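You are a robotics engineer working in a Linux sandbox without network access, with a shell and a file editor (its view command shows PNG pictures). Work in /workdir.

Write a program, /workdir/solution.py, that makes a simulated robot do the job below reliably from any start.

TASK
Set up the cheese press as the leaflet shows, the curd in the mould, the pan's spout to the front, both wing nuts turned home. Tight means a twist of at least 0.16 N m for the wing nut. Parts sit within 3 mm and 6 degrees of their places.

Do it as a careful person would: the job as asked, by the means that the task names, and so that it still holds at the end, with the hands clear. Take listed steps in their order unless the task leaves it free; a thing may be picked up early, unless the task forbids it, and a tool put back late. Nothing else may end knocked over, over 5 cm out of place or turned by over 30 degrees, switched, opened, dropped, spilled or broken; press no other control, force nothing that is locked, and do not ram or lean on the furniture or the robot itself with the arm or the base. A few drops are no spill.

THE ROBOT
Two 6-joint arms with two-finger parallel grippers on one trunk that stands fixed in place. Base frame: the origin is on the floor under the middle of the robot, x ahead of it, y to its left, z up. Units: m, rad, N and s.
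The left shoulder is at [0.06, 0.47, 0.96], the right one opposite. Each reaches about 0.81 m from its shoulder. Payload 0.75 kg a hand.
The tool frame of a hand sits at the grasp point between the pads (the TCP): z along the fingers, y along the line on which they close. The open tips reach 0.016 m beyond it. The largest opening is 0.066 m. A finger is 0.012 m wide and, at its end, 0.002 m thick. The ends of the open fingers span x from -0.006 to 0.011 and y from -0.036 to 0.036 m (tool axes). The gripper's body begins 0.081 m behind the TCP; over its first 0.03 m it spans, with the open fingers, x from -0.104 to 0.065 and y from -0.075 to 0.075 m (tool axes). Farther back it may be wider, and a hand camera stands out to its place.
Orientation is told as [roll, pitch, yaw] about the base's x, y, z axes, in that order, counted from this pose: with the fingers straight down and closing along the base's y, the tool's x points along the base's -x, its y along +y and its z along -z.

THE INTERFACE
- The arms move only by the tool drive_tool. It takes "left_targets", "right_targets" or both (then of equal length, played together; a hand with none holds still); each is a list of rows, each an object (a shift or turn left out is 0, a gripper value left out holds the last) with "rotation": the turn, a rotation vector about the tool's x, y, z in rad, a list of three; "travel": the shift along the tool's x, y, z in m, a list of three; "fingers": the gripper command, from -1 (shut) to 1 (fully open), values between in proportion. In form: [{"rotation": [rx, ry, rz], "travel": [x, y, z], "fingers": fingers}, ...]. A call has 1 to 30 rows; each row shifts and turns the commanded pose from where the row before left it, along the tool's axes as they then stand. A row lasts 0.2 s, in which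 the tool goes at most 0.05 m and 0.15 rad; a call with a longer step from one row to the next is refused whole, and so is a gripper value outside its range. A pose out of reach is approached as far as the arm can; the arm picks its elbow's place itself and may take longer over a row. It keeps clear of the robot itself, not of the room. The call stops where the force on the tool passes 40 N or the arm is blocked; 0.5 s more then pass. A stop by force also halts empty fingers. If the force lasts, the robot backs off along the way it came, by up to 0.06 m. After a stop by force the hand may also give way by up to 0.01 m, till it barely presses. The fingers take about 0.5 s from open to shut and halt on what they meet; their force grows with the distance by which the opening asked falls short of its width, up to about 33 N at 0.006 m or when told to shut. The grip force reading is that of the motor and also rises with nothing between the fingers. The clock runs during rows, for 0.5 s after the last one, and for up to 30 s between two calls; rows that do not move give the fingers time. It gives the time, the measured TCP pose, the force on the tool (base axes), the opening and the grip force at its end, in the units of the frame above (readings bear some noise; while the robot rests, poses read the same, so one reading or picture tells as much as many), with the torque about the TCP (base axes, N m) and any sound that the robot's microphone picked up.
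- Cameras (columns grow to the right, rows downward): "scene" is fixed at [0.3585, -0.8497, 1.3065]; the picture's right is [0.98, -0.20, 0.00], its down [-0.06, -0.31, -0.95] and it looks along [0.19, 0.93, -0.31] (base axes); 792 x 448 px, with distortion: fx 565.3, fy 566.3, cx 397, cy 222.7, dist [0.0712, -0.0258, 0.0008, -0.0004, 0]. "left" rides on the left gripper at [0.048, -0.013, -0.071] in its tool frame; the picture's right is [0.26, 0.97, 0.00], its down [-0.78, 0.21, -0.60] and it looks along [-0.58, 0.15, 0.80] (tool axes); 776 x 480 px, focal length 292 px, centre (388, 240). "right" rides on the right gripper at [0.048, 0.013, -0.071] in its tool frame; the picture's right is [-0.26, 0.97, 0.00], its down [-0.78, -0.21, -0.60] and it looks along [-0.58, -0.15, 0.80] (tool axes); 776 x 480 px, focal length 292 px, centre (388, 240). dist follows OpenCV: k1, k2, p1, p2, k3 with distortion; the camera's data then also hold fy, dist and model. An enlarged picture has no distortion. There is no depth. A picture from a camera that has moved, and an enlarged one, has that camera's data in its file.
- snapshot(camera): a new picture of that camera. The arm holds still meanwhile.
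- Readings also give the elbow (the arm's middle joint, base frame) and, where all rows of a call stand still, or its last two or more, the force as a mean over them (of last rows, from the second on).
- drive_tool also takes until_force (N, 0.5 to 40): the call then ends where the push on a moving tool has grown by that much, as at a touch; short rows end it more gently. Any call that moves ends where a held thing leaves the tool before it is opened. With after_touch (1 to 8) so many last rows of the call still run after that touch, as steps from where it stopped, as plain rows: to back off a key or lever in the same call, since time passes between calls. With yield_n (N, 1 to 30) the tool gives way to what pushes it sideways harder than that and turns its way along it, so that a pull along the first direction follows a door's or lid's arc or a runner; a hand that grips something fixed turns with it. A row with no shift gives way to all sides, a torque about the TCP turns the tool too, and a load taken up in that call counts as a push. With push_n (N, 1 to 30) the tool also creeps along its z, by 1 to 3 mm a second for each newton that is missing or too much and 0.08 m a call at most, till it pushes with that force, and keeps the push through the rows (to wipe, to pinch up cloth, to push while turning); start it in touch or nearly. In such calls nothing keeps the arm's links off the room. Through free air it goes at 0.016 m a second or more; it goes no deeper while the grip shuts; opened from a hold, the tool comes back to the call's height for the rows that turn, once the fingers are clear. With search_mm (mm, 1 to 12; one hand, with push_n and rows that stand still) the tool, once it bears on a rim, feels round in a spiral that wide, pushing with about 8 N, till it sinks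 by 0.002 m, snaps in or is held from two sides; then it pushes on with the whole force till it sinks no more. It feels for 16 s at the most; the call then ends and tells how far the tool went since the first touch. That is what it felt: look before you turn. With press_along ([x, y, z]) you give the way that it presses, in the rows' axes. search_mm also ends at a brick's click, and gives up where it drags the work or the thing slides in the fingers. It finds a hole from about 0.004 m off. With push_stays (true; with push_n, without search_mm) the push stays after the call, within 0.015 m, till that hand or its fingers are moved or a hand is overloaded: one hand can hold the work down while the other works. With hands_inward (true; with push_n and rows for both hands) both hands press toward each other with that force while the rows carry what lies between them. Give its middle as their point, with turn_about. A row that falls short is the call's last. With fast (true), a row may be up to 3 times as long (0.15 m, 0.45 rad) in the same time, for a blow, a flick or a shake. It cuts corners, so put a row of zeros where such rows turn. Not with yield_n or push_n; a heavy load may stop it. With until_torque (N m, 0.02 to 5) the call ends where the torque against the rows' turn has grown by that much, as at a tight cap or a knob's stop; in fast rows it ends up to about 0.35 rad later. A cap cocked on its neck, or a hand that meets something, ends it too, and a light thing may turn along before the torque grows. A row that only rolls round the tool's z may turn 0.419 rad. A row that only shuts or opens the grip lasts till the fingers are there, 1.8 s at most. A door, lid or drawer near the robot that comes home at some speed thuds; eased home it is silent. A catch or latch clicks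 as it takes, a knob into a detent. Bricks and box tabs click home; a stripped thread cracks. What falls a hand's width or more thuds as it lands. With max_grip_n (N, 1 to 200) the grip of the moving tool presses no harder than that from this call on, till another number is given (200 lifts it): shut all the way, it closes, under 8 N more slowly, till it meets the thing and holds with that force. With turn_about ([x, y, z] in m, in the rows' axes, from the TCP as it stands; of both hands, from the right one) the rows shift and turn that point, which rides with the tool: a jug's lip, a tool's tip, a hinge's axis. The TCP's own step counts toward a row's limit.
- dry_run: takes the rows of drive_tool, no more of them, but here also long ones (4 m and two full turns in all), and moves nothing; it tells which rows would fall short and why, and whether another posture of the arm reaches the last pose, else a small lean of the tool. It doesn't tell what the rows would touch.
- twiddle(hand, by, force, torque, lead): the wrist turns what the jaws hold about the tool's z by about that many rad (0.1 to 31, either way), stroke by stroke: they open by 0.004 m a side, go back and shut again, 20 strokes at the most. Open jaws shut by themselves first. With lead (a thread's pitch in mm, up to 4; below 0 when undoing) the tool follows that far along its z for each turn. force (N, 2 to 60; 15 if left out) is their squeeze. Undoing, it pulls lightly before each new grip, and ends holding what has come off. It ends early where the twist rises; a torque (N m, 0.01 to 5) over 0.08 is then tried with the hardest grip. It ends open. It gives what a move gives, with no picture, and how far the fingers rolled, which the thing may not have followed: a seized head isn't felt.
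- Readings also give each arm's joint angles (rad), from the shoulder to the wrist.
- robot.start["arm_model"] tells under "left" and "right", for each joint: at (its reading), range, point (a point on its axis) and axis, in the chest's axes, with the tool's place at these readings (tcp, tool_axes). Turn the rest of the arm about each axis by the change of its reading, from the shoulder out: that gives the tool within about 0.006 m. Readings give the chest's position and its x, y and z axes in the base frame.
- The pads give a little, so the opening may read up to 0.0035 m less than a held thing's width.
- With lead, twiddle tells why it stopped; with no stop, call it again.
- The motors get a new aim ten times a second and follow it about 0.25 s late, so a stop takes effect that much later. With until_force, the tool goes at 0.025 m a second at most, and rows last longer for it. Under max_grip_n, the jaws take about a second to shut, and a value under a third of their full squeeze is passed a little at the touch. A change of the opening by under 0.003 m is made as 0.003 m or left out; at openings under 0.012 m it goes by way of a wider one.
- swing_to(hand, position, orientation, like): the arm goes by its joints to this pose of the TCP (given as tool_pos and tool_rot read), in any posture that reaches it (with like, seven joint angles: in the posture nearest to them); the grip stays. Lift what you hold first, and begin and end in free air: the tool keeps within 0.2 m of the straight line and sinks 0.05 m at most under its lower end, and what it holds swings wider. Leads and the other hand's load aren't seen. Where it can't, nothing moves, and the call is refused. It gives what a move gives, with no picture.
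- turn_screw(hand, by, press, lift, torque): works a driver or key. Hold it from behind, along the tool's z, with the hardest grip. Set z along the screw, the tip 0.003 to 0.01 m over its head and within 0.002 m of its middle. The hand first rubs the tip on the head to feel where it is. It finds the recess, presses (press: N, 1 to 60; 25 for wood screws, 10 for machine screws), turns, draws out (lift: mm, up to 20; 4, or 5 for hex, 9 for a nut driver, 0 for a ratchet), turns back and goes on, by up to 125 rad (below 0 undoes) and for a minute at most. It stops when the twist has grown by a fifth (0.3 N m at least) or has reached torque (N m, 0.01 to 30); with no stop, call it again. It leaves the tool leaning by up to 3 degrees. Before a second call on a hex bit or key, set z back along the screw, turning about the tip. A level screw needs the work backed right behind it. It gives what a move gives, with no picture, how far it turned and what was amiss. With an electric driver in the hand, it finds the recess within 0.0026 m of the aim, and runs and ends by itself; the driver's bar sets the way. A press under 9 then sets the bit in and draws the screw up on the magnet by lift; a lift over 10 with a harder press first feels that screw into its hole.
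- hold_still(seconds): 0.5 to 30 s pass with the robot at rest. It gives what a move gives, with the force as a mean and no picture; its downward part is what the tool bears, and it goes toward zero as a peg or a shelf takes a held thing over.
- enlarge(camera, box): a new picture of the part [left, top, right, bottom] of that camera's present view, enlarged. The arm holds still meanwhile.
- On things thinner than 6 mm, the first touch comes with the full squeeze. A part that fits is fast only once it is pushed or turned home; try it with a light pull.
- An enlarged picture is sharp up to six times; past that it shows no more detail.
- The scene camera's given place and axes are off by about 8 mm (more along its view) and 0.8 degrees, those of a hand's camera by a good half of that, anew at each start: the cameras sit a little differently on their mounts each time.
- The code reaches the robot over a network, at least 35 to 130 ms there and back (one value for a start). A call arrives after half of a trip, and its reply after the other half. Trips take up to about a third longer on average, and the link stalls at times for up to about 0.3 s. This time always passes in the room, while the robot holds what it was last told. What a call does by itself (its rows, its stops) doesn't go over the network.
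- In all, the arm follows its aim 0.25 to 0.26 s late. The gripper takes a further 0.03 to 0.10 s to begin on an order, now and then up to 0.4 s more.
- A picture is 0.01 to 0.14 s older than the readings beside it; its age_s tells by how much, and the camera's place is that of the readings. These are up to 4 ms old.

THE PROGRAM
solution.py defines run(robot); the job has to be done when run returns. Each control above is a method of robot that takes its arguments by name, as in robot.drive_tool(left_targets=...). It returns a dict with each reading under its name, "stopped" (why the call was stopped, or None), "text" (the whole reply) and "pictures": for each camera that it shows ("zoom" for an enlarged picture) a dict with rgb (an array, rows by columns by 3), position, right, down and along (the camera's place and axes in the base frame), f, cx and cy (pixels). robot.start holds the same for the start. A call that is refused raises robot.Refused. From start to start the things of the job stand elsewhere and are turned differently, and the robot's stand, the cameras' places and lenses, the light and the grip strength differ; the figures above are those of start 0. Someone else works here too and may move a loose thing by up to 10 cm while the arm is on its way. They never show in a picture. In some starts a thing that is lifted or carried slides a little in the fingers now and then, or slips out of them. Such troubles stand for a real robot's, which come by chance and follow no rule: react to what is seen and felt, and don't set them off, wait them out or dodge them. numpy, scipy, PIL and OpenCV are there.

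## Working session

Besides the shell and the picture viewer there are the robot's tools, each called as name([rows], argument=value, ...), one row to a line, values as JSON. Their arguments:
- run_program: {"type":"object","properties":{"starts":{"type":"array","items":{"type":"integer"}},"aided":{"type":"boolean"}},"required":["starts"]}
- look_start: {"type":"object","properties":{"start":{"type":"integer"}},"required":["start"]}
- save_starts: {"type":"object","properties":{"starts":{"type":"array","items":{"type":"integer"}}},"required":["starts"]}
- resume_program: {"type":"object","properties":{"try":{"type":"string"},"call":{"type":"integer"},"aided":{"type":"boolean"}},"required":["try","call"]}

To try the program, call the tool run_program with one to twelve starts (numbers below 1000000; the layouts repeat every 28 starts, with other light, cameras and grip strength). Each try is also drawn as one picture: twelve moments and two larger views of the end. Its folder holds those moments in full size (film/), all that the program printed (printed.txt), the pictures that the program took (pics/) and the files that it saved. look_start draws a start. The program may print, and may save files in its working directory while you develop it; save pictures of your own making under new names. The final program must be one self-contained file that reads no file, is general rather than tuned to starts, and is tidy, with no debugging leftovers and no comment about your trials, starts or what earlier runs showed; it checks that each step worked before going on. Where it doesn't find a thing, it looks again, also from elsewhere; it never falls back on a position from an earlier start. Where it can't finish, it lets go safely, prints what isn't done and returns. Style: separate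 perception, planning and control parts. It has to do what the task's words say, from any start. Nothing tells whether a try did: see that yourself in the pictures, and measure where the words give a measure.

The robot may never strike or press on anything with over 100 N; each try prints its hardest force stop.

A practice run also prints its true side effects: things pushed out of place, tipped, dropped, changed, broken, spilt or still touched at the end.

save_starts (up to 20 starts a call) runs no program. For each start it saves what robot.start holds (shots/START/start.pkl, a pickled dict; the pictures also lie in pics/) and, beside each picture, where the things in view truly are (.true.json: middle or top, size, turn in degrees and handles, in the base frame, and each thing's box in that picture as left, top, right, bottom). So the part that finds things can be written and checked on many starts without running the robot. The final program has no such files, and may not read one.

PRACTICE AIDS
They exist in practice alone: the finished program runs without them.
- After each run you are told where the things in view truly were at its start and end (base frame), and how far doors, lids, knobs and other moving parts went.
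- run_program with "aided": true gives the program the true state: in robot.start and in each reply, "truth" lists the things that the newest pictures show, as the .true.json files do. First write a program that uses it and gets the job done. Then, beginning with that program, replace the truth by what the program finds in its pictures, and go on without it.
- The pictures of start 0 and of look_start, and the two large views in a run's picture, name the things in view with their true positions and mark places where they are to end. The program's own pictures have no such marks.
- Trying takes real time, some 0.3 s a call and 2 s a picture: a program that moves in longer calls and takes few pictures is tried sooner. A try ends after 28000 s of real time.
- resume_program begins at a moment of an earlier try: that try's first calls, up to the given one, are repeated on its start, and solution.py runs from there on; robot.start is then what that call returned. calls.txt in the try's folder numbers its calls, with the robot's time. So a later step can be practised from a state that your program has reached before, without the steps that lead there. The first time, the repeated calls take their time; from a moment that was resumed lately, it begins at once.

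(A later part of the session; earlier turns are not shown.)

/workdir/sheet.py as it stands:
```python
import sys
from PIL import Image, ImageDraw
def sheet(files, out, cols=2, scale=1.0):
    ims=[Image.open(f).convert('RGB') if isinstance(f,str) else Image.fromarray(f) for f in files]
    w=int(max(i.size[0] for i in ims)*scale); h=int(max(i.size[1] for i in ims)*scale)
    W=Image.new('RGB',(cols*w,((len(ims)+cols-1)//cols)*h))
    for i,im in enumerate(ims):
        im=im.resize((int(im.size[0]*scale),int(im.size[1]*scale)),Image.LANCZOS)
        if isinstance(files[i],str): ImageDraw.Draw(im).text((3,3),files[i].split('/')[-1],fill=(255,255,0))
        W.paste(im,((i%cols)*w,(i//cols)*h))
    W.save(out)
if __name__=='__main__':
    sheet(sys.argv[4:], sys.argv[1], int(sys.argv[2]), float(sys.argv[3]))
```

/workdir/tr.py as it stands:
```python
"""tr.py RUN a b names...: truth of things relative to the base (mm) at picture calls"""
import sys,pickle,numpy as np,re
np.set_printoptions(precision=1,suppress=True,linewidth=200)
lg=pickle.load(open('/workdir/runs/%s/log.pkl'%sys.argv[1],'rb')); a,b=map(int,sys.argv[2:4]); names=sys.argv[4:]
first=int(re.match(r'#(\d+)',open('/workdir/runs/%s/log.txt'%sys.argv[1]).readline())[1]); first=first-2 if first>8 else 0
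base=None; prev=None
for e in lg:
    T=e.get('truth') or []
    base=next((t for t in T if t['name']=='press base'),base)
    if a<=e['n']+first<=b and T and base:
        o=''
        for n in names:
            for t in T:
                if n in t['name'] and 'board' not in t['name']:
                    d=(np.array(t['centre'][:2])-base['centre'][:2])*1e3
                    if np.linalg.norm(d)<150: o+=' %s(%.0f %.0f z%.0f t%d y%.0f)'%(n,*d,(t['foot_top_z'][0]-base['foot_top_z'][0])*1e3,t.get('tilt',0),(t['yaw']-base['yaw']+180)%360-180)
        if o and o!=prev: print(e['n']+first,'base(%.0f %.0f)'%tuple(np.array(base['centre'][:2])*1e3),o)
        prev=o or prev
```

```bash
cd /workdir; cat src/g_plan.py
```

```text
# ======================================================================================
# PLANNING
# ======================================================================================

CHANCE = np.random.default_rng(0)


class NoWay(Trouble):
    """No plan was found."""


# ---- Room for the hand, and postures that suit the arm ----------------------------------

@dataclass
class Probe:
    """A hand, with points all over it and its load, and the least margin that they have to keep."""
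    shape: Shape
    points: np.ndarray
    least: float

    def margins(self, points):
        """The finger tips may come nearest to other things."""
        return np.maximum(np.minimum(0.1 * (FINGER_TIP[2] - points[..., 2]), 8 * MM), self.least)


@functools.lru_cache(64)
def hand_probe(opening):
    shape = hand_shape(opening)
    tips = np.concatenate([blade.skin(4 * MM) for blade in shape.solids[:2]])
    return Probe(shape, np.concatenate([tips[tips[:, 2] > 0], *[blade.skin(10 * MM) for blade in shape.solids[:2]],
                                        *[solid.skin(22 * MM) for solid in shape.solids[2:]]]), 0.2 * MM)


def travel_probe(opening, load=None):
    """The hand with what it holds, all with one margin."""
    hand = hand_probe(round(opening, 3))
    points = hand.points[::2]
    if load:
        shape = load.thing.kind.shape
        points = np.r_[points, carry(load.pose, shape.skin(max(6 * MM, shape.radius / 8)))]
    return Probe(hand.shape, points, 15 * MM)


def tightness(margin, distance):
    """One where a margin is just kept, more where it is not."""
    return (margin + 3 * MM) / np.maximum(distance + 3 * MM, 1e-5)


class Room:
    """Everything that an arm has to keep clear of."""
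    FAR, LIMB_RADIUS, LIMB_MARGIN = 0.06, 0.035, 0.012
    LIMB = np.outer(np.linspace(0, FOREARM, 11), Z)
    ROD_POINTS = np.stack(combinations([-ROD_X, ROD_X], [0], np.arange(ROD_TOP - 3 * MM, 0.04, -0.012)), 1)
    PEDESTAL = Lathe([(0, -100), (110, -100), (110, 60), (0, 60)])

    def __init__(self, world, arms, without=(), more=()):
        self.world = world
        self.solids = [Placed(solid, pose) for shape, pose in [*world.bodies(without), *more] for solid in shape.solids]
        self.solids += [Placed(self.PEDESTAL, shift(arm.shoulder)) for arm in arms]
        self.rods = carry(world.base.pose, self.ROD_POINTS)
        self.bounds = np.array([(solid.corners.min(0) - self.FAR, solid.corners.max(0) + self.FAR) for solid in self.solids])

    def distance(self, points, floor=True):
        flat = points.reshape(-1, 3)
        x, y, z = flat.T.copy()
        nearest = np.minimum(self.world.room_behind(flat), 0.2)
        if floor:
            nearest = np.minimum(nearest, z - self.world.height)
        involved = ((self.bounds[:, 0] < flat.max(0)) & (self.bounds[:, 1] > flat.min(0))).all(1)
        for index in np.flatnonzero(involved):
            low, high = self.bounds[index]
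            near = np.flatnonzero((z < high[2]) & (x > low[0]) & (x < high[0]) & (y > low[1]) & (y < high[1]))
            nearest[near] = np.minimum(nearest[near], self.solids[index].distance(flat[near]))
        return nearest.reshape(points.shape[:-1])

    def crowding(self, arm, postures, probe):
        """For each posture the worst tightness. The thin rods are also held against the whole hand."""
        _, fore, _, tool = link_poses(arm.shoulder, postures)
        distance = self.distance(np.concatenate([carry(fore, self.LIMB), carry(tool, probe.points)], -2))
        limb, hand = np.split(distance, [len(self.LIMB)], -1)
        rods = carry(invert(tool), self.rods)
        near, gaps = (abs(rods - [0, 0, -0.09]) < 0.14).all(-1), np.ones(rods.shape[:-1])
        gaps[near] = probe.shape.distance(rods[near]) - 4 * MM
        return np.max([tightness(self.LIMB_MARGIN, limb - self.LIMB_RADIUS).max(-1),
                       tightness(probe.margins(probe.points), hand).max(-1), tightness(probe.margins(rods), gaps).max(-1)], 0)


def ramp(value, start, end):
    """Zero at the start, one at the end and infinite beyond."""
    share = (value - start) / (end - start)
    return np.where(share <= 1, np.maximum(share, 0) ** 2, np.inf)


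def strain(q):
    """The cost of a posture: the arm is steered best away from its limits and from stretched joints."""
    slack = np.minimum(q - JOINT_RANGE[0], JOINT_RANGE[1] - q).min(-1)
    return (2 * ramp(q[..., 2], 1.1, 0.52) + ramp(q[..., 2], 2.3, 2.7) + ramp(q[..., 4], 0.6, 0.25)
            + ramp(slack, 0.25, 0.06) + 0.5 * ramp(abs(q[..., 3]), 0.8, 2.1) + 0.02 * q[..., 5] ** 2)


def strain_along(postures):
    """The strain of a move through postures, which must not lie on both sides of a joint's gap."""
    return np.where(abs(np.diff(postures, axis=-2)).max((-1, -2)) < 1.2, strain(postures).max(-1), np.inf)


def cheapest_route(starts, ends, costs, true_cost):
    """A cheap route from the first node to the last, and its cost.

    The costs of the links are estimates; a link's true cost is asked for only when it is on the most promising route.
    The longer the search takes, the more readily it makes do with the best route that it knows.
    """
    usable = np.isfinite(costs)
    last = max(starts.max(), ends.max())
    graph = csr_matrix((costs[usable] + 1e-6, (starts[usable], ends[usable])), shape=(last + 1, last + 1))
    true_cost, best, least = functools.cache(true_cost), None, np.inf
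    for rounds in range(1500):
        totals, before = dijkstra(graph, indices=0, return_predecessors=True)
        if least <= totals[last] * (1 + rounds / 400):
            break
        route = [last]
        while route[0]:
            route.insert(0, before[route[0]])
        for link in itertools.pairwise(route):
            graph[link] = true_cost(*link) + 1e-6
        cost = sum(true_cost(*link) for link in itertools.pairwise(route))
        best, least = (route, cost) if cost < least else (best, least)
    return best, least


# ---- Paths ------------------------------------------------------------------------------

PARKED = np.array([-0.2, -0.8, 1.85, 0, 1.8, 0])


def waypoints(arm, start, goal):
    """Postures that may lie on a way between two others: round each of them, mixtures of both, and drawn in."""
    near = []
    up, back, home = combinations([0, 0.025, 0.06, 0.12, 0.2, 0.28], [0, 0.04, 0.1], [0, 0.06, 0.15])
    for end in (start, goal):
        tool = tool_pose(arm.shoulder, end)
        inward = unit((arm.shoulder - place_of(tool)) * [1, 1, 0])
        near.append(arm.posture(shift(np.outer(up, Z) + np.outer(home, inward) - np.outer(back, tool[:3, 2])) @ tool)[1:])
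        near.append(end + CHANCE.normal([0, -0.3, 0, 0, 0, 0], [0.2, 0.2, 0.25, 0.3, 0.4, 0.5], (40, 6)))
    mixed = start + CHANCE.choice([0, 0.5, 1], (150, 6)) * (goal - start)
    mixed[:, 1:3] += CHANCE.uniform([-0.9, -0.4], [0, 0.5], (150, 2))
    mixed[100:, 3:5] = CHANCE.uniform([-1, 0.5], [1, 1.9], (50, 2))
    drawn_in = [np.r_[end[0], PARKED[1:3], wrist[3:]] for end in (start, goal) for wrist in (end, PARKED)]
    postures = np.concatenate([*near, mixed, drawn_in, [PARKED * arm.mirror]])
    return postures[np.isfinite(strain(postures))]


def plan_path(room, arm, goal):
    """Postures through which the arm gets to a goal. Near its ends the path may be as tight as they are.

    Where that can be done, a load is kept low and over the counter, and the lightly held curd upright.
    """
    world, probe = room.world, travel_probe(arm.opening, arm.load)
    nodes = np.concatenate([[arm.q], waypoints(arm, arm.q, goal), [goal]])
    crowding = room.crowding(arm, nodes, probe)
    tips, ends_room = place_of(tool_pose(arm.shoulder, nodes[[0, -1]])), 0.9 / crowding[[0, -1]] - 0.02
    reach = np.array([0.6, 0.6, 0.45, 0.2, 0.2, 0.08])
    lengths = cdist(nodes * reach, nodes * reach)

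    def unease(postures, crowding):
        tools = tool_pose(arm.shoulder, postures)
        places = place_of(tools)
        away = cdist(places, tips)
        wanted, needed = (ends_room + 10 * away).min(1).clip(0.1, 1), (ends_room + 2 * away).min(1).clip(0.1, 0.6)
        costs = 3 * (crowding.clip(0.35, 1.5) - 0.35) + 100 * np.maximum(wanted - 1 / crowding, 0)
        costs[1 / crowding < needed] = np.inf
        if arm.load:
            margin = (places[:, :2] - [world.front, world.side]).min(1)
            costs += 6 * (1 - margin / 0.06).clip(0, 2) + 3 * (places[:, 2] - world.height)
            costs += (arm.load.thing.kind is CURD) * 40 * np.sin(slant(tools @ arm.load.pose)) ** 2
        return costs

    def true_cost(a, b):
        postures = np.linspace(nodes[a], nodes[b], 3 + int(lengths[a, b] / 0.012))[1:-1]
        for sample in (postures[::6], postures):
            costs = unease(sample, room.crowding(arm, sample, probe))
            if np.isinf(costs).any():
                break
        return 0.04 + lengths[a, b] * (1 + costs.mean())

    costs = unease(nodes, crowding)
    costs[[0, -1]] = costs[[0, -1]].clip(0, 2)
    starts, ends = combinations(np.arange(len(nodes) - 1), np.arange(1, len(nodes)))
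    estimates = 0.04 + (lengths[starts, ends] + 1e-6) * (1.25 + 0.4 * (costs[starts] + costs[ends]))
    route, _ = cheapest_route(starts, ends, estimates, true_cost)
    if route is None:
        raise NoWay(f"no free way for the {arm.side} arm")
    return nodes[route[1:]]


def plan_view(room, arms, points, directions, distance):
    """The arm and posture from which an empty hand best sees some points, from about a distance and one of some directions."""
    azimuth, lean, stretch = combinations(circle(24), np.arange(-75, 76, 15) * DEG, [1, 1.3, 1.7])
    hands, sight, options = leaning(azimuth, lean), unit(np.array([-0.3, 0, 1])), []
    for arm in arms:
        eyes = points.mean(0) - carry(hands, sight) * (distance * stretch)[:, None]
        postures = arm.posture(shift(eyes - carry(hands, place_of(arm.mount))) @ hands)
        askew = 1 + (carry(hands, sight) @ unit(np.atleast_2d(directions)).T).min(1)
        costs = strain(postures) + 6 * askew + stretch + 0.1 * norm(postures - arm.q, axis=1)
        options += [(cost, arm, q) for cost, q in zip(costs, postures) if np.isfinite(cost)]
    best, least = None, np.inf
    for cost, arm, q in sorted(options, key=lambda option: option[0]):
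        if cost > least:
            break
        eye = place_of(tool_pose(arm.shoulder, q) @ arm.mount)
        cost += 6 * (np.min([solid.entry(eye, points - eye) for solid in room.solids], 0) < 0.97).mean()
        if cost < least and room.crowding(arm, q, travel_probe(FULL_OPENING)) < 0.5:
            best, least = (arm, q), cost
    if best is None:
        raise NoWay("no place to look from")
    return best


# ---- Grips ------------------------------------------------------------------------------

FINGER_PLAY, CURD_GRIP = 14 * MM, 5
APPROACH = 45 * MM
LEANS, BACKHANDED = np.arange(-110, 111, 10) * DEG, np.array([-150, -135, -120, 120, 135, 150]) * DEG
STEEP = LEANS[abs(LEANS) < 1.1]


@dataclass
class Grip:
    """The tool's pose in the frame of a thing, how wide the thing is there, and whether the thing is already held so."""
    tool: np.ndarray
    width: float
    cost: float = 0.0
    held: bool = False

    @property
    def opening(self):
        return round(min(self.width + FINGER_PLAY, FULL_OPENING), 3)


def pinches(x, y, z, width, depth, azimuth=0.0, leans=LEANS, cost=0.0):
    """Grips with level jaws on a point of a thing, the finger tips reaching some depth past it."""
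    points = np.stack(np.broadcast_arrays(x, y, z + 0 * leans), 1) * MM
    tools = shift(points) @ leaning(azimuth, leans) @ shift(depth * MM * Z - FINGER_TIP)
    return [Grip(tool, width * MM, cost + 0.2 * lean ** 2) for tool, lean in zip(tools, leans)]


def wall_pinches(radius, z, width, depth, bearings, cost=0.0):
    return [grip for bearing in bearings for side in (-1, 1) for grip in pinches(
        radius * math.cos(bearing), radius * math.sin(bearing), z, width, depth, bearing + side * math.pi / 2, STEEP, cost)]


GRIPS = {
    PAN: wall_pinches(58.2, 14, 3.6, 5, np.arange(-45, 226, 15) * DEG),
    GRID: wall_pinches(51, 25, 4, 5, [0]) + pinches(51, 0, 24, 20, 7, cost=1) + pinches(51, 0, 24, 20, 7, math.pi, cost=1)
    + wall_pinches(42.9, 5.2 + 5 * abs(np.sin(STEEP)), 4.3, 0, circle(12)[1:], cost=12),
    MOULD: wall_pinches(38, 69, 3.3, 6, [0]),
    CURD: pinches(0, 0, 47, 60, 5),
    FOLLOWER: pinches(0, 0, 22, 18, 5),
    PUSHER: pinches(0, 0, 38, 36, 6) + pinches(0, 0, 57, 12, 3, cost=1) + pinches(0, 0, 28, 36, 6, leans=BACKHANDED),
    BAR: [grip for x in (-30, 0, 30) for grip in pinches(x, 0, 14, 36, 6, cost=abs(x) / 40)],
    SPRING: pinches(0, 0, 20, 17.4, 5) + pinches(0, 0, 30, 17.4, 5, cost=0.2),
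    WASHER: pinches(0, 0, 3, 28, 4) + pinches(0, 0, 0.4 + 5 * abs(np.sin(LEANS)) + 4 * np.cos(LEANS), 28, 4, cost=0.5),
    NUT: pinches(0, 0, 18.5, 46, 4, math.pi / 2) + pinches(0, 0, 18.5, 46, 2, math.pi / 2, cost=1)
    + pinches(0, 0, 18.5, 46, 4, math.pi / 2, BACKHANDED),
}


@functools.cache
def symmetries(kind):
    turns = turn(Z, circle(round(2 * math.pi / kind.period) if kind.period else 24))
    flipped = shift(kind.shape.centre) @ UPSIDE_DOWN @ shift(-kind.shape.centre)
    return np.concatenate([turns, turns @ flipped]) if kind.reversible else turns


@functools.cache
def grips_for(kind):
    """The grips in which the open hand stays out of the thing itself, and the camera far enough off to see past it."""
    eyes = place_of(np.array([*CAMERA_MOUNT.values()]))
    return [grip for grip in GRIPS[kind] if kind.shape.distance(carry(grip.tool, eyes)).min() > 30 * MM
            and kind.shape.distance(carry(grip.tool, hand_probe(grip.opening).points)).min() > -0.5 * MM]


# ---- Carrying a thing to its place, if need be by way of the counter and the other hand ----

@dataclass(eq=False)
class Spot:
    """Where a thing is taken or let go, how far it travels up from there, and the cost of using the place.

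    A spot with a giver lies in the air: there that arm hands the thing to the other.
    """
    pose: np.ndarray
    rise: float = 0.03
    cost: float = 0.0
    final: bool = False
    giver: "Arm" = None


@dataclass
class Visit:
    """A hand at a spot, with its grip as seen in the spot's frame."""
    arm: "Arm"
    spot: Spot
    grip: Grip
    cost: float


def visit_tools(spot, tools, steps=1):
    """The poses of a visit: the empty hand moves along its fingers, the loaded one straight up or down."""
    shares = np.linspace(0, 1, steps + 1)[:, None]
    tools = tools[..., None, :, :]
    return np.concatenate([tools @ shift(-APPROACH * shares[:0:-1] * Z), shift(spot.rise * shares * Z) @ tools], -3)


def visit_strain(arm, spot, tools, floor):
    """The strain of visits; it ignores all obstacles but the floor."""
    costs = np.full(tools.shape[:-2], np.inf)
    likely = (abs(tools[..., 2, 1]) < 0.4) & (tools[..., 2, 2] < 0.4)
    likely &= norm(place_of(tools) - WRIST_TO_TCP * tools[..., :3, 2] - arm.shoulder, axis=-1) < 0.6
    if spot.giver:
        outward = np.sign(arm.shoulder[1])
        likely &= ((tools[..., 1, 3] - spot.pose[1, 3]) * outward > 0.025) & (tools[..., 1, 2] * outward < -0.55)
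    likely[likely] = carry(tools[likely], HAND_CORNERS)[..., 2].min(-1) > floor
    if likely.any():
        costs[likely] = strain_along(arm.posture(visit_tools(spot, tools[likely])))
    return costs


def best_visit(room, arm, spot, kind, grip):
    """The best of the alike grips that a thing's symmetry offers at a spot, or None.

    A hold cannot be chosen any more, so it may do with less room, and its finger tips may touch down first.
    """
    variants = symmetries(kind) @ grip.tool
    costs = visit_strain(arm, spot, spot.pose @ variants, room.world.height)
    steps, best = 2 + int(spot.rise / 0.025), None
    pose, limit = (shift(2.5 * MM * Z) @ spot.pose, 1.5) if grip.held else (spot.pose, 1.0)
    for index in np.argsort(costs)[:np.isfinite(costs).sum()]:
        if best and best.cost < costs[index] + 0.7:
            break
        postures = arm.posture(visit_tools(spot, pose @ variants[index], steps))
        crowding = room.crowding(arm, postures[:steps + 1], hand_probe(grip.opening)).max()
        if crowding < limit:
            crowding = max(crowding, room.crowding(arm, postures[steps:], hand_probe(grip.width)).max())
        cost = costs[index] + 2 * ramp(crowding, 0.4, limit)
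        if cost < (best.cost if best else np.inf):
            best = Visit(arm, spot, Grip(variants[index], grip.width), cost)
    return best


def starting_spots(thing, rise):
    """Where a thing lies, and poses a little turned from that, into which the closing jaws would push it."""
    kind, spots = thing.kind, [Spot(thing.pose, rise)]
    axes = {BAR: 12 * thing.pose[:3, 0], NUT: 12 * thing.pose[:3, 2], GRID: 22 * Z, PUSHER: 20 * Z, SPRING: 20 * Z}
    if kind in axes:
        pivot = shift(carry(thing.pose @ GRIPS[kind][len(LEANS) // 2].tool, FINGER_TIP - 5 * MM * Z))
        spots += [Spot(pivot @ turn(axes[kind], way * DEG) @ invert(pivot) @ thing.pose, rise, 2) for way in (-1, 1)]
    return spots


def stagings(world, thing, keep_out=(), rests=None):
    """Free and level places on and between the boards where a thing can be put down, most of them where both arms get."""
    kind, spots = thing.kind, []
    others = Room(world, [], [thing, *world.all(BOARD)], keep_out)
    skin = CHANCE.permutation(kind.shape.skin(kind.shape.radius / 5))[:60]
    farthest = np.max([board.corners[:, :2].max(0) for board in world.all(BOARD)], 0)
    for rest in rests or kind.rests:
        count = 8000 if kind.shape.radius > 0.05 else 2500
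        poses = turn(Z, CHANCE.uniform(0, 2 * math.pi, count)) @ rest @ shift(-kind.shape.centre)
        poses[:, 0, 3] += world.front + CHANCE.uniform(0.02, CHANCE.choice([0.2, 0.42], count))
        poses[:, 1, 3] += CHANCE.normal(0, CHANCE.choice([0.1, 0.4], count))
        centres = carry(poses, kind.shape.centre)
        stand = centres[:, None] + (carry(poses, skin) - centres[:, None]) * (0.4 if kind is BAR else 1)
        stand += 6 * MM * unit((stand - centres[:, None]) * [1, 1, 0])
        grounds = world.ground(stand.reshape(-1, 3)).reshape(count, -1)
        poses[:, 2, 3] += grounds[:, 0] - carry(poses[0], kind.shape.corners)[:, 2].min()
        margins = (stand[..., :2] - [world.front, world.side]).min((1, 2))
        chosen = (np.ptp(grounds, axis=1) < MM) & (margins > 0.012) & (centres[:, :2] < farthest).all(1)
        poses, margins = poses[chosen], margins[chosen]
        points = carry(poses, skin)
        level = world.ground(points.reshape(-1, 3)).reshape(len(poses), -1).max(1) < points[..., 2].min(1) + MM
        costs = ramp(others.distance(points, floor=False).min(1), 0.04, 0.012) + ramp(margins, 0.06, 0.012)
        costs += 2 * (rest is ON_ITS_SIDE and not kind.period)
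        usable = level & np.isfinite(costs)
        spots += [Spot(pose, cost=cost) for pose, cost in zip(poses[usable], costs[usable])][:500]
    return [spots[index] for index in CHANCE.permutation(len(spots))]


def meeting_places(world, arms, thing):
    """Where else a thing can go from hand to hand: the long bar in the air, a small thing on top of the seated bar."""
    if thing.kind is not BAR:
        along, yaw = combinations([-0.05, -0.027, 0.027, 0.05], circle(12)[:6 if thing.kind.period else 1])
        poses = world.base.pose @ shift(np.outer(along, X) + BAR_TOP * Z) @ turn(Z, yaw)
        return [Spot(pose, cost=3) for pose in poses if any(part.kind is BAR for part in world.press)]
    ahead, aside, up, yaw = combinations([0.04, 0.08, 0.13], [-0.12, -0.06, 0, 0.06, 0.12], [0.07, 0.14, 0.22, 0.29],
                                         np.array([70, 90, 110]) * DEG)
    poses = shift(np.stack([world.front + ahead, aside, world.height + up], 1)) @ turn(Z, yaw)
    gaps = Room(world, arms, [thing]).distance(carry(poses, thing.kind.shape.skin(0.012))).min(1)
    costs = 1 + 3 * up + ramp(gaps, 0.05, 0.025)
    return [Spot(pose, cost=cost, giver=arm) for pose, cost in zip(poses, costs) if np.isfinite(cost) for arm in arms]


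LEG_COST = 4.0


def plan_transfer(world, arms, thing, goals, rise=0.03):
    """The visits in which a thing is taken and put down, in turn, until it is at one of the goals.

    If an arm already holds the thing, the first visit is the one in which it is put down.
    """
    room, kind = Room(world, arms, [thing]), thing.kind
    holder = next((arm for arm in arms if arm.load), None)
    grips = grips_for(kind) + ([Grip(invert(holder.load.pose), holder.load.width, np.inf, True)] if holder else [])
    variants = symmetries(kind) @ np.array([grip.tool for grip in grips])[:, None]
    hands = list(itertools.product(arms, grips))
    fees, sides = LEG_COST + np.array([grip.cost for _, grip in hands]), np.arange(len(hands)) // len(grips)

    starts = [] if holder else starting_spots(thing, rise)

    def solve(stops):
        """The nodes are the outset, the spots, the hands with each grip, and the end."""
        spots = [None, *starts, *stops]
        first_hand, end = len(spots), len(spots) + len(hands)
        visit = functools.cache(lambda spot, hand: best_visit(
            room, hands[hand - first_hand][0], spots[spot], kind, hands[hand - first_hand][1]))
        strains = np.array([np.concatenate([visit_strain(arm, spot, spot.pose @ variants, world.height).min(1)
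                                            for arm in arms]) for spot in spots[1:]]) + 0.3
        spot_costs, finals = np.array([spot.cost for spot in spots[1:]]), np.array([spot.final for spot in spots[1:]])
        givers = np.array([arms.index(spot.giver) if spot.giver else -1 for spot in spots[1:]])
        at, by = np.nonzero(np.isfinite(strains))
        no_taking, no_putting = finals[at] | (givers[at] == sides[by]), (at < len(starts)) | (givers[at] == 1 - sides[by])
        links = [(1 + at, first_hand + by, np.where(no_taking, np.inf, strains[at, by] + fees[by])),
                 (first_hand + by, 1 + at, np.where(no_putting, np.inf, strains[at, by] + spot_costs[at])),
                 *[([1 + index], [end], [0]) for index in np.flatnonzero(finals)],
                 *[([0], [1 + index], [spot.cost]) for index, spot in enumerate(starts)]]
        if holder:
            links.append(([0], [first_hand + (arms.index(holder) + 1) * len(grips) - 1], [0]))

        def true_cost(a, b):
            if a == 0 or b == end:
                return spots[b].cost if b < first_hand else 0
            found = visit(min(a, b), max(a, b))
            return found.cost + (fees[b - first_hand] if a < b else spots[b].cost) if found else np.inf

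        route, cost = cheapest_route(*joined(links), true_cost)
        return route and [visit(*sorted(link)) for link in itertools.pairwise(route[1:-1])], cost

    visits, cost = solve(goals)
    if cost > (1 if holder else 2) * LEG_COST + 3:
        spots, meetings = stagings(world, thing), meeting_places(world, arms, thing)
        visits, cost = solve(goals + meetings + spots[:len(spots) * 8 // max(8, len(grips))])
        if not visits:
            visits, cost = solve(goals + meetings + spots)
    if not visits:
        raise NoWay(f"no way to bring the {kind.name} to its place")
    return visits


def plan_sightings(room, arm, tool, points, pitches):
    """Two postures round a tool pose from which the camera sees some points past the fingers and their load."""
    bearing, away, up, pitch = combinations(circle(12), [0.025, 0.05, 0.09, 0.16], [0.005, 0.03, 0.07], pitches)
    offsets = turn(Z, bearing)[:, :3, 0] * away[:, None] + np.outer(up, Z)
    postures = np.r_[[arm.posture(tool)], arm.posture(shift(offsets) @ tool @ turn(Y, pitch))]
    postures = postures[np.isfinite(strain(postures)) & (abs(postures - postures[0]).max(1) < 1)]
    crowding = room.crowding(arm, postures, travel_probe(arm.opening, arm.load))
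    costs, sights = strain(postures) + 2 * ramp(crowding, 0.45, max(0.9, 1.01 * crowding[0])), []
    for index, place in enumerate(tool_pose(arm.shoulder, postures)):
        view = blank_view(place @ arm.mount)
        hiding = [(fingers_shape(arm.opening), place), (arm.load.thing.kind.shape, place @ arm.load.pose)]
        costs[index] += 8 * norm(place_of(place) - place_of(tool)) - 6 * math.sqrt(view.shows(points, hiding).mean())
        sights.append(unit(points.mean(0) - view.eye))
    first = costs.argmin()
    second = (costs - 4 * norm(np.array(sights) - sights[first], axis=1).clip(0, 0.45)).argmin()
    return sorted(postures[[first, second]], key=lambda posture: norm(posture - arm.q))
```

```bash
cd /workdir; cat src/m_control.py; python3 lg.py 033_start19 505 600 -a | cut -c1-200
```

```text
# ======================================================================================
# CONTROL
# ======================================================================================

class Stopped(Trouble):
    """The robot ended a move early."""


class Arm:
    """One arm with its calibration. Postures are true joint angles: readings plus offsets."""

    FRICTION = np.array([2.8, 2.2, 7.8, 0.8, 2.0, 1.8]) * 1e-3
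    FRICTION_BY_LOAD = np.array([0, 0.67, 0, 0.3, 0.7, 0])
    FINGERS_DOWN = turn(Y, math.pi)

    def __init__(self, robot, side):
        self.robot, self.side = robot, side
        self.mirror = np.array([-1, 1, 1, -1, 1, -1] if side == "left" else [1] * 6)
        self.shoulder = np.array(robot.start["chest position"]) + [0.06, -0.47 * self.mirror[0], 0]
        self.offsets, self.mount = np.zeros(6), CAMERA_MOUNT[side]
        self.trim, self.load, self.is_shut = np.zeros(6), None, False
        self.note(robot.start)
        self.aim, self.aim_is_known = self.reading, False

    def note(self, reply):
        tool = shift(reply[f"{self.side}_tool_pos"]) @ self.FINGERS_DOWN
        tool[:3, :3] = Rotation.from_euler("xyz", reply[f"{self.side}_tool_rot"]).as_matrix() @ tool[:3, :3]
        coarse = np.delete(reply[f"{self.side}_joint angles"], 2) * self.mirror
        fine = joint_angles(self.shoulder, tool)
        self.reading = fine if np.all(abs(fine - coarse) < 0.01) else coarse
        self.opening = reply[f"{self.side}_width"]
        self.force = np.array(reply[f"{self.side}_force"])
        self.moment = np.array(reply[f"{self.side}_moment"])

    @property
    def q(self):
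        return self.reading + self.offsets

    @property
    def tool(self):
        return tool_pose(self.shoulder, self.q)

    @property
    def bodies(self):
        _, fore, _, tool = link_poses(self.shoulder, self.q)
        return [(hand_shape(self.opening), tool), (FOREARM_BODY, fore)]

    def posture(self, tool):
        return joint_angles(self.shoulder, tool)

    def sag(self, q):
        """How far gravity pulls each joint from its aim."""
        upper, fore, wrist, tool = link_poses(self.shoulder, q)
        hand, arm = tool[..., :3, 2], fore[..., :3, 2]
        levers = [0 * hand, 2.5 * hand + 8.3 * arm + 15.3 * upper[..., :3, :3] @ unit(UPPER_ARM),
                  1.1 * hand + 8.7 * arm, 9.8 * hand, 3.8 * hand, -1.7 * tool[..., :3, 0]]
        axes = [0 * hand, upper[..., :3, 1], upper[..., :3, 1], arm, wrist[..., :3, 1], hand]
        return 1e-3 * np.stack([(np.cross(lever, -Z) * axis).sum(-1) for lever, axis in zip(levers, axes)], -1)

    def swing(self, q):
        """An absolute move through free air, after which the motors' aim is known."""
        aim = q - self.offsets - self.sag(q)
        tool = tool_pose(self.shoulder, aim)
        turned = Rotation.from_matrix((tool @ self.FINGERS_DOWN)[:3, :3]).as_euler("xyz")
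        with contextlib.suppress(self.robot.Refused):
            self.note(self.robot.swing_to(hand=self.side, position=place_of(tool).tolist(), orientation=turned.tolist(),
                                          like=np.insert(aim * self.mirror, 2, 0).tolist()))
            self.aim, self.aim_is_known = aim, True

    def drive(self, rows, **options):
        try:
            reply = self.robot.drive_tool(**{f"{self.side}_targets": rows}, **options)
        except self.robot.Refused as refusal:
            raise Trouble(f"a move was refused: {refusal}") from refusal
        self.note(reply)
        return reply

    def paced(self, path, speed):
        """Postures along a path, one for each row, easing in and out."""
        tools = tool_pose(self.shoulder, path)
        steps = difference(tools[:-1], tools[1:])
        rows = np.maximum(norm(steps[:, :3], axis=1) / (0.2 * speed), norm(steps[:, 3:], axis=1) / min(0.28, 1.4 * speed))
        rows = np.r_[0, np.cumsum(np.maximum(rows, abs(np.diff(path, axis=0)).max(1) / 0.3) + 1e-9)]
        count = math.ceil(rows[-1]) + (2 if rows[-1] > 1 else 0)
        pace = np.minimum(np.minimum(np.arange(1, count + 1) / 2, np.arange(count, 0, -1) / 3), 1)
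        marks = np.cumsum(pace) / pace.sum() * rows[-1]
        return np.stack([np.interp(marks, rows, column) for column in path.T], 1)

    def aims(self, postures):
        """The aims that take the arm through postures: each joint is led by its sag and its friction."""
        last, way, ways = self.q, np.zeros(6), []
        for q in postures:
            moving = abs(q - last) > 7e-4
            way, last = np.where(moving, np.sign(q - last), way), np.where(moving, q, last)
            ways.append(way)
        sag = self.sag(postures)
        return postures - self.offsets - sag + self.trim + np.array(ways) * (self.FRICTION + self.FRICTION_BY_LOAD * abs(sag))

    def send(self, aims, fingers=None, **options):
        """Plays joint aims as rows; raises Stopped where the robot ends them early."""
        for first in range(0, len(aims), 30):
            chunk = np.concatenate([[self.aim], aims[first:first + 30]])
            tools = tool_pose(self.shoulder, chunk)
            steps = difference(tools[:-1], tools[1:])
            rows = [{"travel": step[:3].tolist(), "rotation": step[3:].tolist()} for step in steps]
            if fingers is not None:
                rows[0]["fingers"] = float(np.clip(2 * fingers / FULL_OPENING - 1, -1, 1))
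            if norm(steps[:, :3], axis=1).max() > 0.049 or norm(steps[:, 3:], axis=1).max() > 0.149:
                options["fast"] = True
            reply, self.aim = self.drive(rows, **options), chunk[-1]
            if reply["stopped"] or "out of reach" in reply["text"]:
                self.aim, self.aim_is_known = self.reading, False
                raise Stopped(f"the {self.side} arm was stopped: {reply['stopped'] or 'out of reach'}")

    def follow(self, legs, speed, rest=0, **options):
        """Goes along chains of postures, slowing down between them, and rests for some rows."""
        if np.isnan(np.concatenate(legs)).any():
            raise Trouble(f"the {self.side} arm does not reach there")
        starts = [self.q] + [leg[-1] for leg in legs]
        aims = self.aims(np.concatenate([self.paced(np.r_[[start], leg], speed) for start, leg in zip(starts, legs)]))
        self.send(np.concatenate([aims, aims[-1:].repeat(rest, 0)]), **options)

    def go(self, postures, speed=0.26):
        """Goes from posture to posture by even turns of the joints."""
        if not self.aim_is_known:
            self.swing(self.q)
        self.trim = np.zeros(6)
        self.follow([np.linspace(a, b, 12)[1:] for a, b in itertools.pairwise([self.q, *postures])], speed, rest=1)

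    def glide(self, tool, speed=0.08):
        """Moves the tool along a straight line."""
        step = difference(self.tool, tool)
        shares = np.linspace(0, 1, 2 + int(norm(step[:3]) / 0.01 + norm(step[3:]) / 0.05))[1:]
        path = self.posture(self.tool @ nudge(shares[:, None] * step))
        if not abs(np.diff(np.r_[[self.q], path], axis=0)).max() < 0.6:
            raise Trouble(f"the {self.side} arm does not reach there")
        self.follow([path], speed, rest=1)

    def settle(self, tool, tolerance=0.8 * MM):
        """Glides to a pose in free air and makes up for what the arm falls short; its height matters least."""
        for _ in range(4):
            self.glide(tool)
            self.trim += 0.4 * (self.posture(tool) - self.q).clip(-0.008, 0.008)
            if norm((place_of(self.tool) - place_of(tool)) * [1, 1, 0.6]) < tolerance:
                break

    def feel_down(self):
        """Feels round in a spiral until the held thing sinks, and presses it on down."""
        lower = self.aim + self.posture(shift(-MM * Z) @ self.tool) - self.q
        down = unit(difference(*tool_pose(self.shoulder, np.array([self.aim, lower])))[:3])
        self.drive([{"travel": [0, 0, 0]}] * 3, push_n=3, search_mm=5, press_along=down.tolist())
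        self.aim, self.aim_is_known = self.reading, False
        self.swing(self.q)

    def relax(self):
        """Stops pulling or pushing."""
        self.send((self.reading - self.sag(self.q))[None].repeat(2, 0))

    def open(self, opening):
        self.load, self.is_shut = None, False
        self.send(self.aim[None], opening)

    def shut(self, force=200, rest=0):
        self.is_shut = True
        self.send(self.aim[None].repeat(1 + rest, 0), 0, max_grip_n=force)

    def grips(self, width):
        """Whether the opening is that of a thing so wide, which may give a little."""
        return max(0.25 * MM, 0.85 * width - 4 * MM) < self.opening < width + 5 * MM

    def snapshot(self):
        return Shot(self.robot.snapshot(camera=self.side)["pictures"][self.side], self)

    def close_up(self, points, margin=1.15):
        """An enlarged picture round the given points."""
        pixels = blank_view(self.tool @ self.mount).project(points)[0].clip(0, PICTURE_SIZE)
        size = PICTURE_SIZE * np.clip((np.ptp(pixels, axis=0) / PICTURE_SIZE).max() * margin + 0.04, 1 / 6, 1)
        corner = ((pixels.min(0) + pixels.max(0) - size) / 2).clip(0, PICTURE_SIZE - size)
        window = np.r_[corner, corner + size].round().astype(int).tolist()
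        return Shot(self.robot.enlarge(camera=self.side, box=window)["pictures"]["zoom"], self)
  f129 s press .45 0.4 0.1 0.5 | 0 0 -1
  f130 t pusher .75 0.0 -0.2 0.0 | 0 0 -0
  f131 t mould .81 -0.1 -1.3 -0.0 | 0 0 -0
#505 t971 r2193 slide pusher[488 135 1048] t0 [-2 2 0] y-0
#505 t971 r2193 plan_transfer -> [<left lean 49 az -24 at [488 135 1016] c0.3> <left lean 49 az -24 at [486 137 1016] c0.1 FINAL>] 0s
  f132 s press .59 -0.2 0.1 -0.3 | -0 0 -0
  f133 s press .61 -0.1 -0.0 0.2 | 0 0 0
#513 t988 r2211 settle 3 [-0.2 -0.67 0.99]
#514 t989 r2213 shut -> 34.0 F [0.9 -1.5 0 ]
#519 t996 r2226 settle 4 [-0.49 0.86 -0.42]
  f134 s press .51 0.1 -0.4 -0.1 | 0 -0 0
  f135 t pusher .74 -0.7 0.3 0.0 | 0 0 0
  f136 t mould .82 -0.0 -0.1 -0.0 | 0 0 -0
#524 t1004 r2238 fit step6:bar
#524 t1004 r2239 plan_transfer -> [<right lean -39 az -96 at [645 -247 925] c1.9> <right lean -39 az -70 at [418 -120 1055] c0.1 AIR> <left lean -5
#524 t1004 r2239 take bar[645 -247 935] t0 <right lean -39 az -96 at [645 -247 925] c1.9>
  f137 t bar .50 -5.1 9.6 -0.4 | 0 -0 0
  f138 t bar .44 -0.2 -0.6 -0.3 | -0 -1 -0
#534 t1025 r2266 settle 4 [0.92 -0.33 0.9 ]
#535 t1027 r2270 shut -> 35.2 F [4.4 0.3 0.5]
  f139 l bar .46 0.4 -0.3 0.6 | -0 0 -0
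#537 t1028 r2277 plan_transfer -> [<right lean -39 az -70 at [418 -120 1055] c0.1 AIR> <left lean -59 az -250 at [418 -120 1055] c0.2 AIR> <left le
#537 t1028 r2277 hand_over <right lean -39 az -70 at [418 -120 1055] c0.1 AIR> <left lean -59 az -250 at [418 -120 1055] c0.2 AIR>
  f140 l bar .48 -0.4 0.1 -0.4 | -0 0 0
#539 t1034 r2286 take bar[418 -120 1067] t0 <left lean -59 az -250 at [418 -120 1055] c0.2 AIR>
  f141 t bar .61 -3.0 5.7 -0.0 | -0 -0 0
  f142 t bar .59 -0.2 0.1 0.1 | -0 -0 0
#548 t1049 r2313 settle 4 [-2.16 -0.72 -1.04]
#549 t1051 r2316 shut -> 35.5 F [-6.7 7.8 0.1]
  f143 l bar .71 0.6 -0.2 -0.5 | -0 0 -0
#554 t1060 r2335 plan_transfer -> [<left lean -59 az 80 at [486 137 1086] c1.1 FINAL>] 0s
#554 t1060 r2335 run left bar off [-73.1 -251.1 17.8]
  f144 l bar .64 0.1 0.0 0.3 | 0 0 0
  f145 l bar .67 -0.1 0.1 -0.0 | -0 0 0
  f146 s press .57 -0.0 -0.2 0.2 | 0 0 0
#563 t1078 r2371 settle 4 [-1.16 0.11 -4.74]
  f147 l bar .68 -0.7 -0.1 0.2 | 0 -1 -0
  f148 s press .56 -0.1 -0.0 0.0 | 0 0 0
#568 t1085 r2385 settle 4 [-0.61 -0.65 0.15]
  f149 l bar .69 -0.6 -0.1 0.3 | 0 -1 -0
  f150 s press .56 -0.0 0.0 0.0 | 0 0 0
#573 t1090 r2396 settle 4 [0.22 -0.51 -0.52]
  f151 l bar .67 -0.3 -0.1 0.8 | 0 -1 -0
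  f152 s press .56 -0.0 0.0 0.0 | 0 0 -0
#574 t1090 r2398 HOVER [0.1 -1.1] TRUE (8 37) z238 t1 y-1
  f153 l bar .68 -1.5 -0.1 0.6 | 0 -2 -0
#578 t1109 r2443 FEEL 15s [-7.3 -8.8 -0.2]
  f154 l bar .68 -1.3 -0.1 1.0 | 0 -2 -0
  f155 l bar .64 -1.4 -0.1 0.9 | 0 -2 -0
  f156 l bar .67 -0.8 -0.1 1.8 | 0 -2 -0
  f157 s press .58 0.0 0.3 0.2 | 0 0 -0
#587 t1126 r2472 settle 2 [0.08 -0.08 -1.17]
  f158 l bar .67 -1.5 -0.0 0.7 | 0 -2 -0
  f159 s press .58 -0.0 -0.0 0.0 | 0 0 0
#592 t1132 r2482 settle 4 [-0.22 0.17 -4.47]
  f160 l bar .67 -1.4 -0.0 0.7 | 0 -2 -0
  f161 s press .58 -0.0 0.0 0.0 | 0 0 0
#593 t1132 r2485 HOVER [-0.3 0.1] TRUE (7 38) z234 t1 y-1
  f162 l bar .67 -1.4 -0.1 0.9 | 0 -2 -0
#597 t1150 r2518 FEEL 15s [-2.8 -12.3 0.2]
  f163 l bar .68 -1.4 -0.0 0.7 | 0 -2 0
```

```bash
cd /workdir; ls runs/033_start19 | head -5; python3 sheet.py /tmp/s.jpg 3 0.66 runs/033_start19/fit137.jpg runs/033_start19/fit139.jpg runs/033_start19/fit140.jpg runs/033_start19/fit141.jpg runs/033_start19/fit142.jpg runs/033_start19/fit143.jpg runs/033_start19/fit144.jpg runs/033_start19/fit147.jpg runs/033_start19/fit151.jpg; python3 tr.py 033_start19 524 575 bar | cut -c1-200 | head -60
```

```text
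calls.txt
film
film.png
fit001.jpg
fit002.jpg
555 base(482 134)  bar(-70 86 z213 t20 y179)
559 base(482 134)  bar(5 38 z245 t2 y179)
560 base(482 134)  bar(5 38 z234 t2 y179)
562 base(482 134)  bar(5 38 z233 t2 y179)
563 base(482 134)  bar(6 38 z232 t2 y179)
565 base(482 134)  bar(7 38 z235 t2 y179)
566 base(482 134)  bar(8 37 z235 t2 y179)
568 base(482 134)  bar(7 37 z238 t1 y179)
570 base(482 134)  bar(7 37 z237 t1 y179)
571 base(482 134)  bar(8 37 z235 t2 y179)
572 base(482 134)  bar(8 38 z236 t2 y179)
573 base(482 134)  bar(8 37 z238 t1 y179)
575 base(482 134)  bar(6 38 z231 t1 y179)
```

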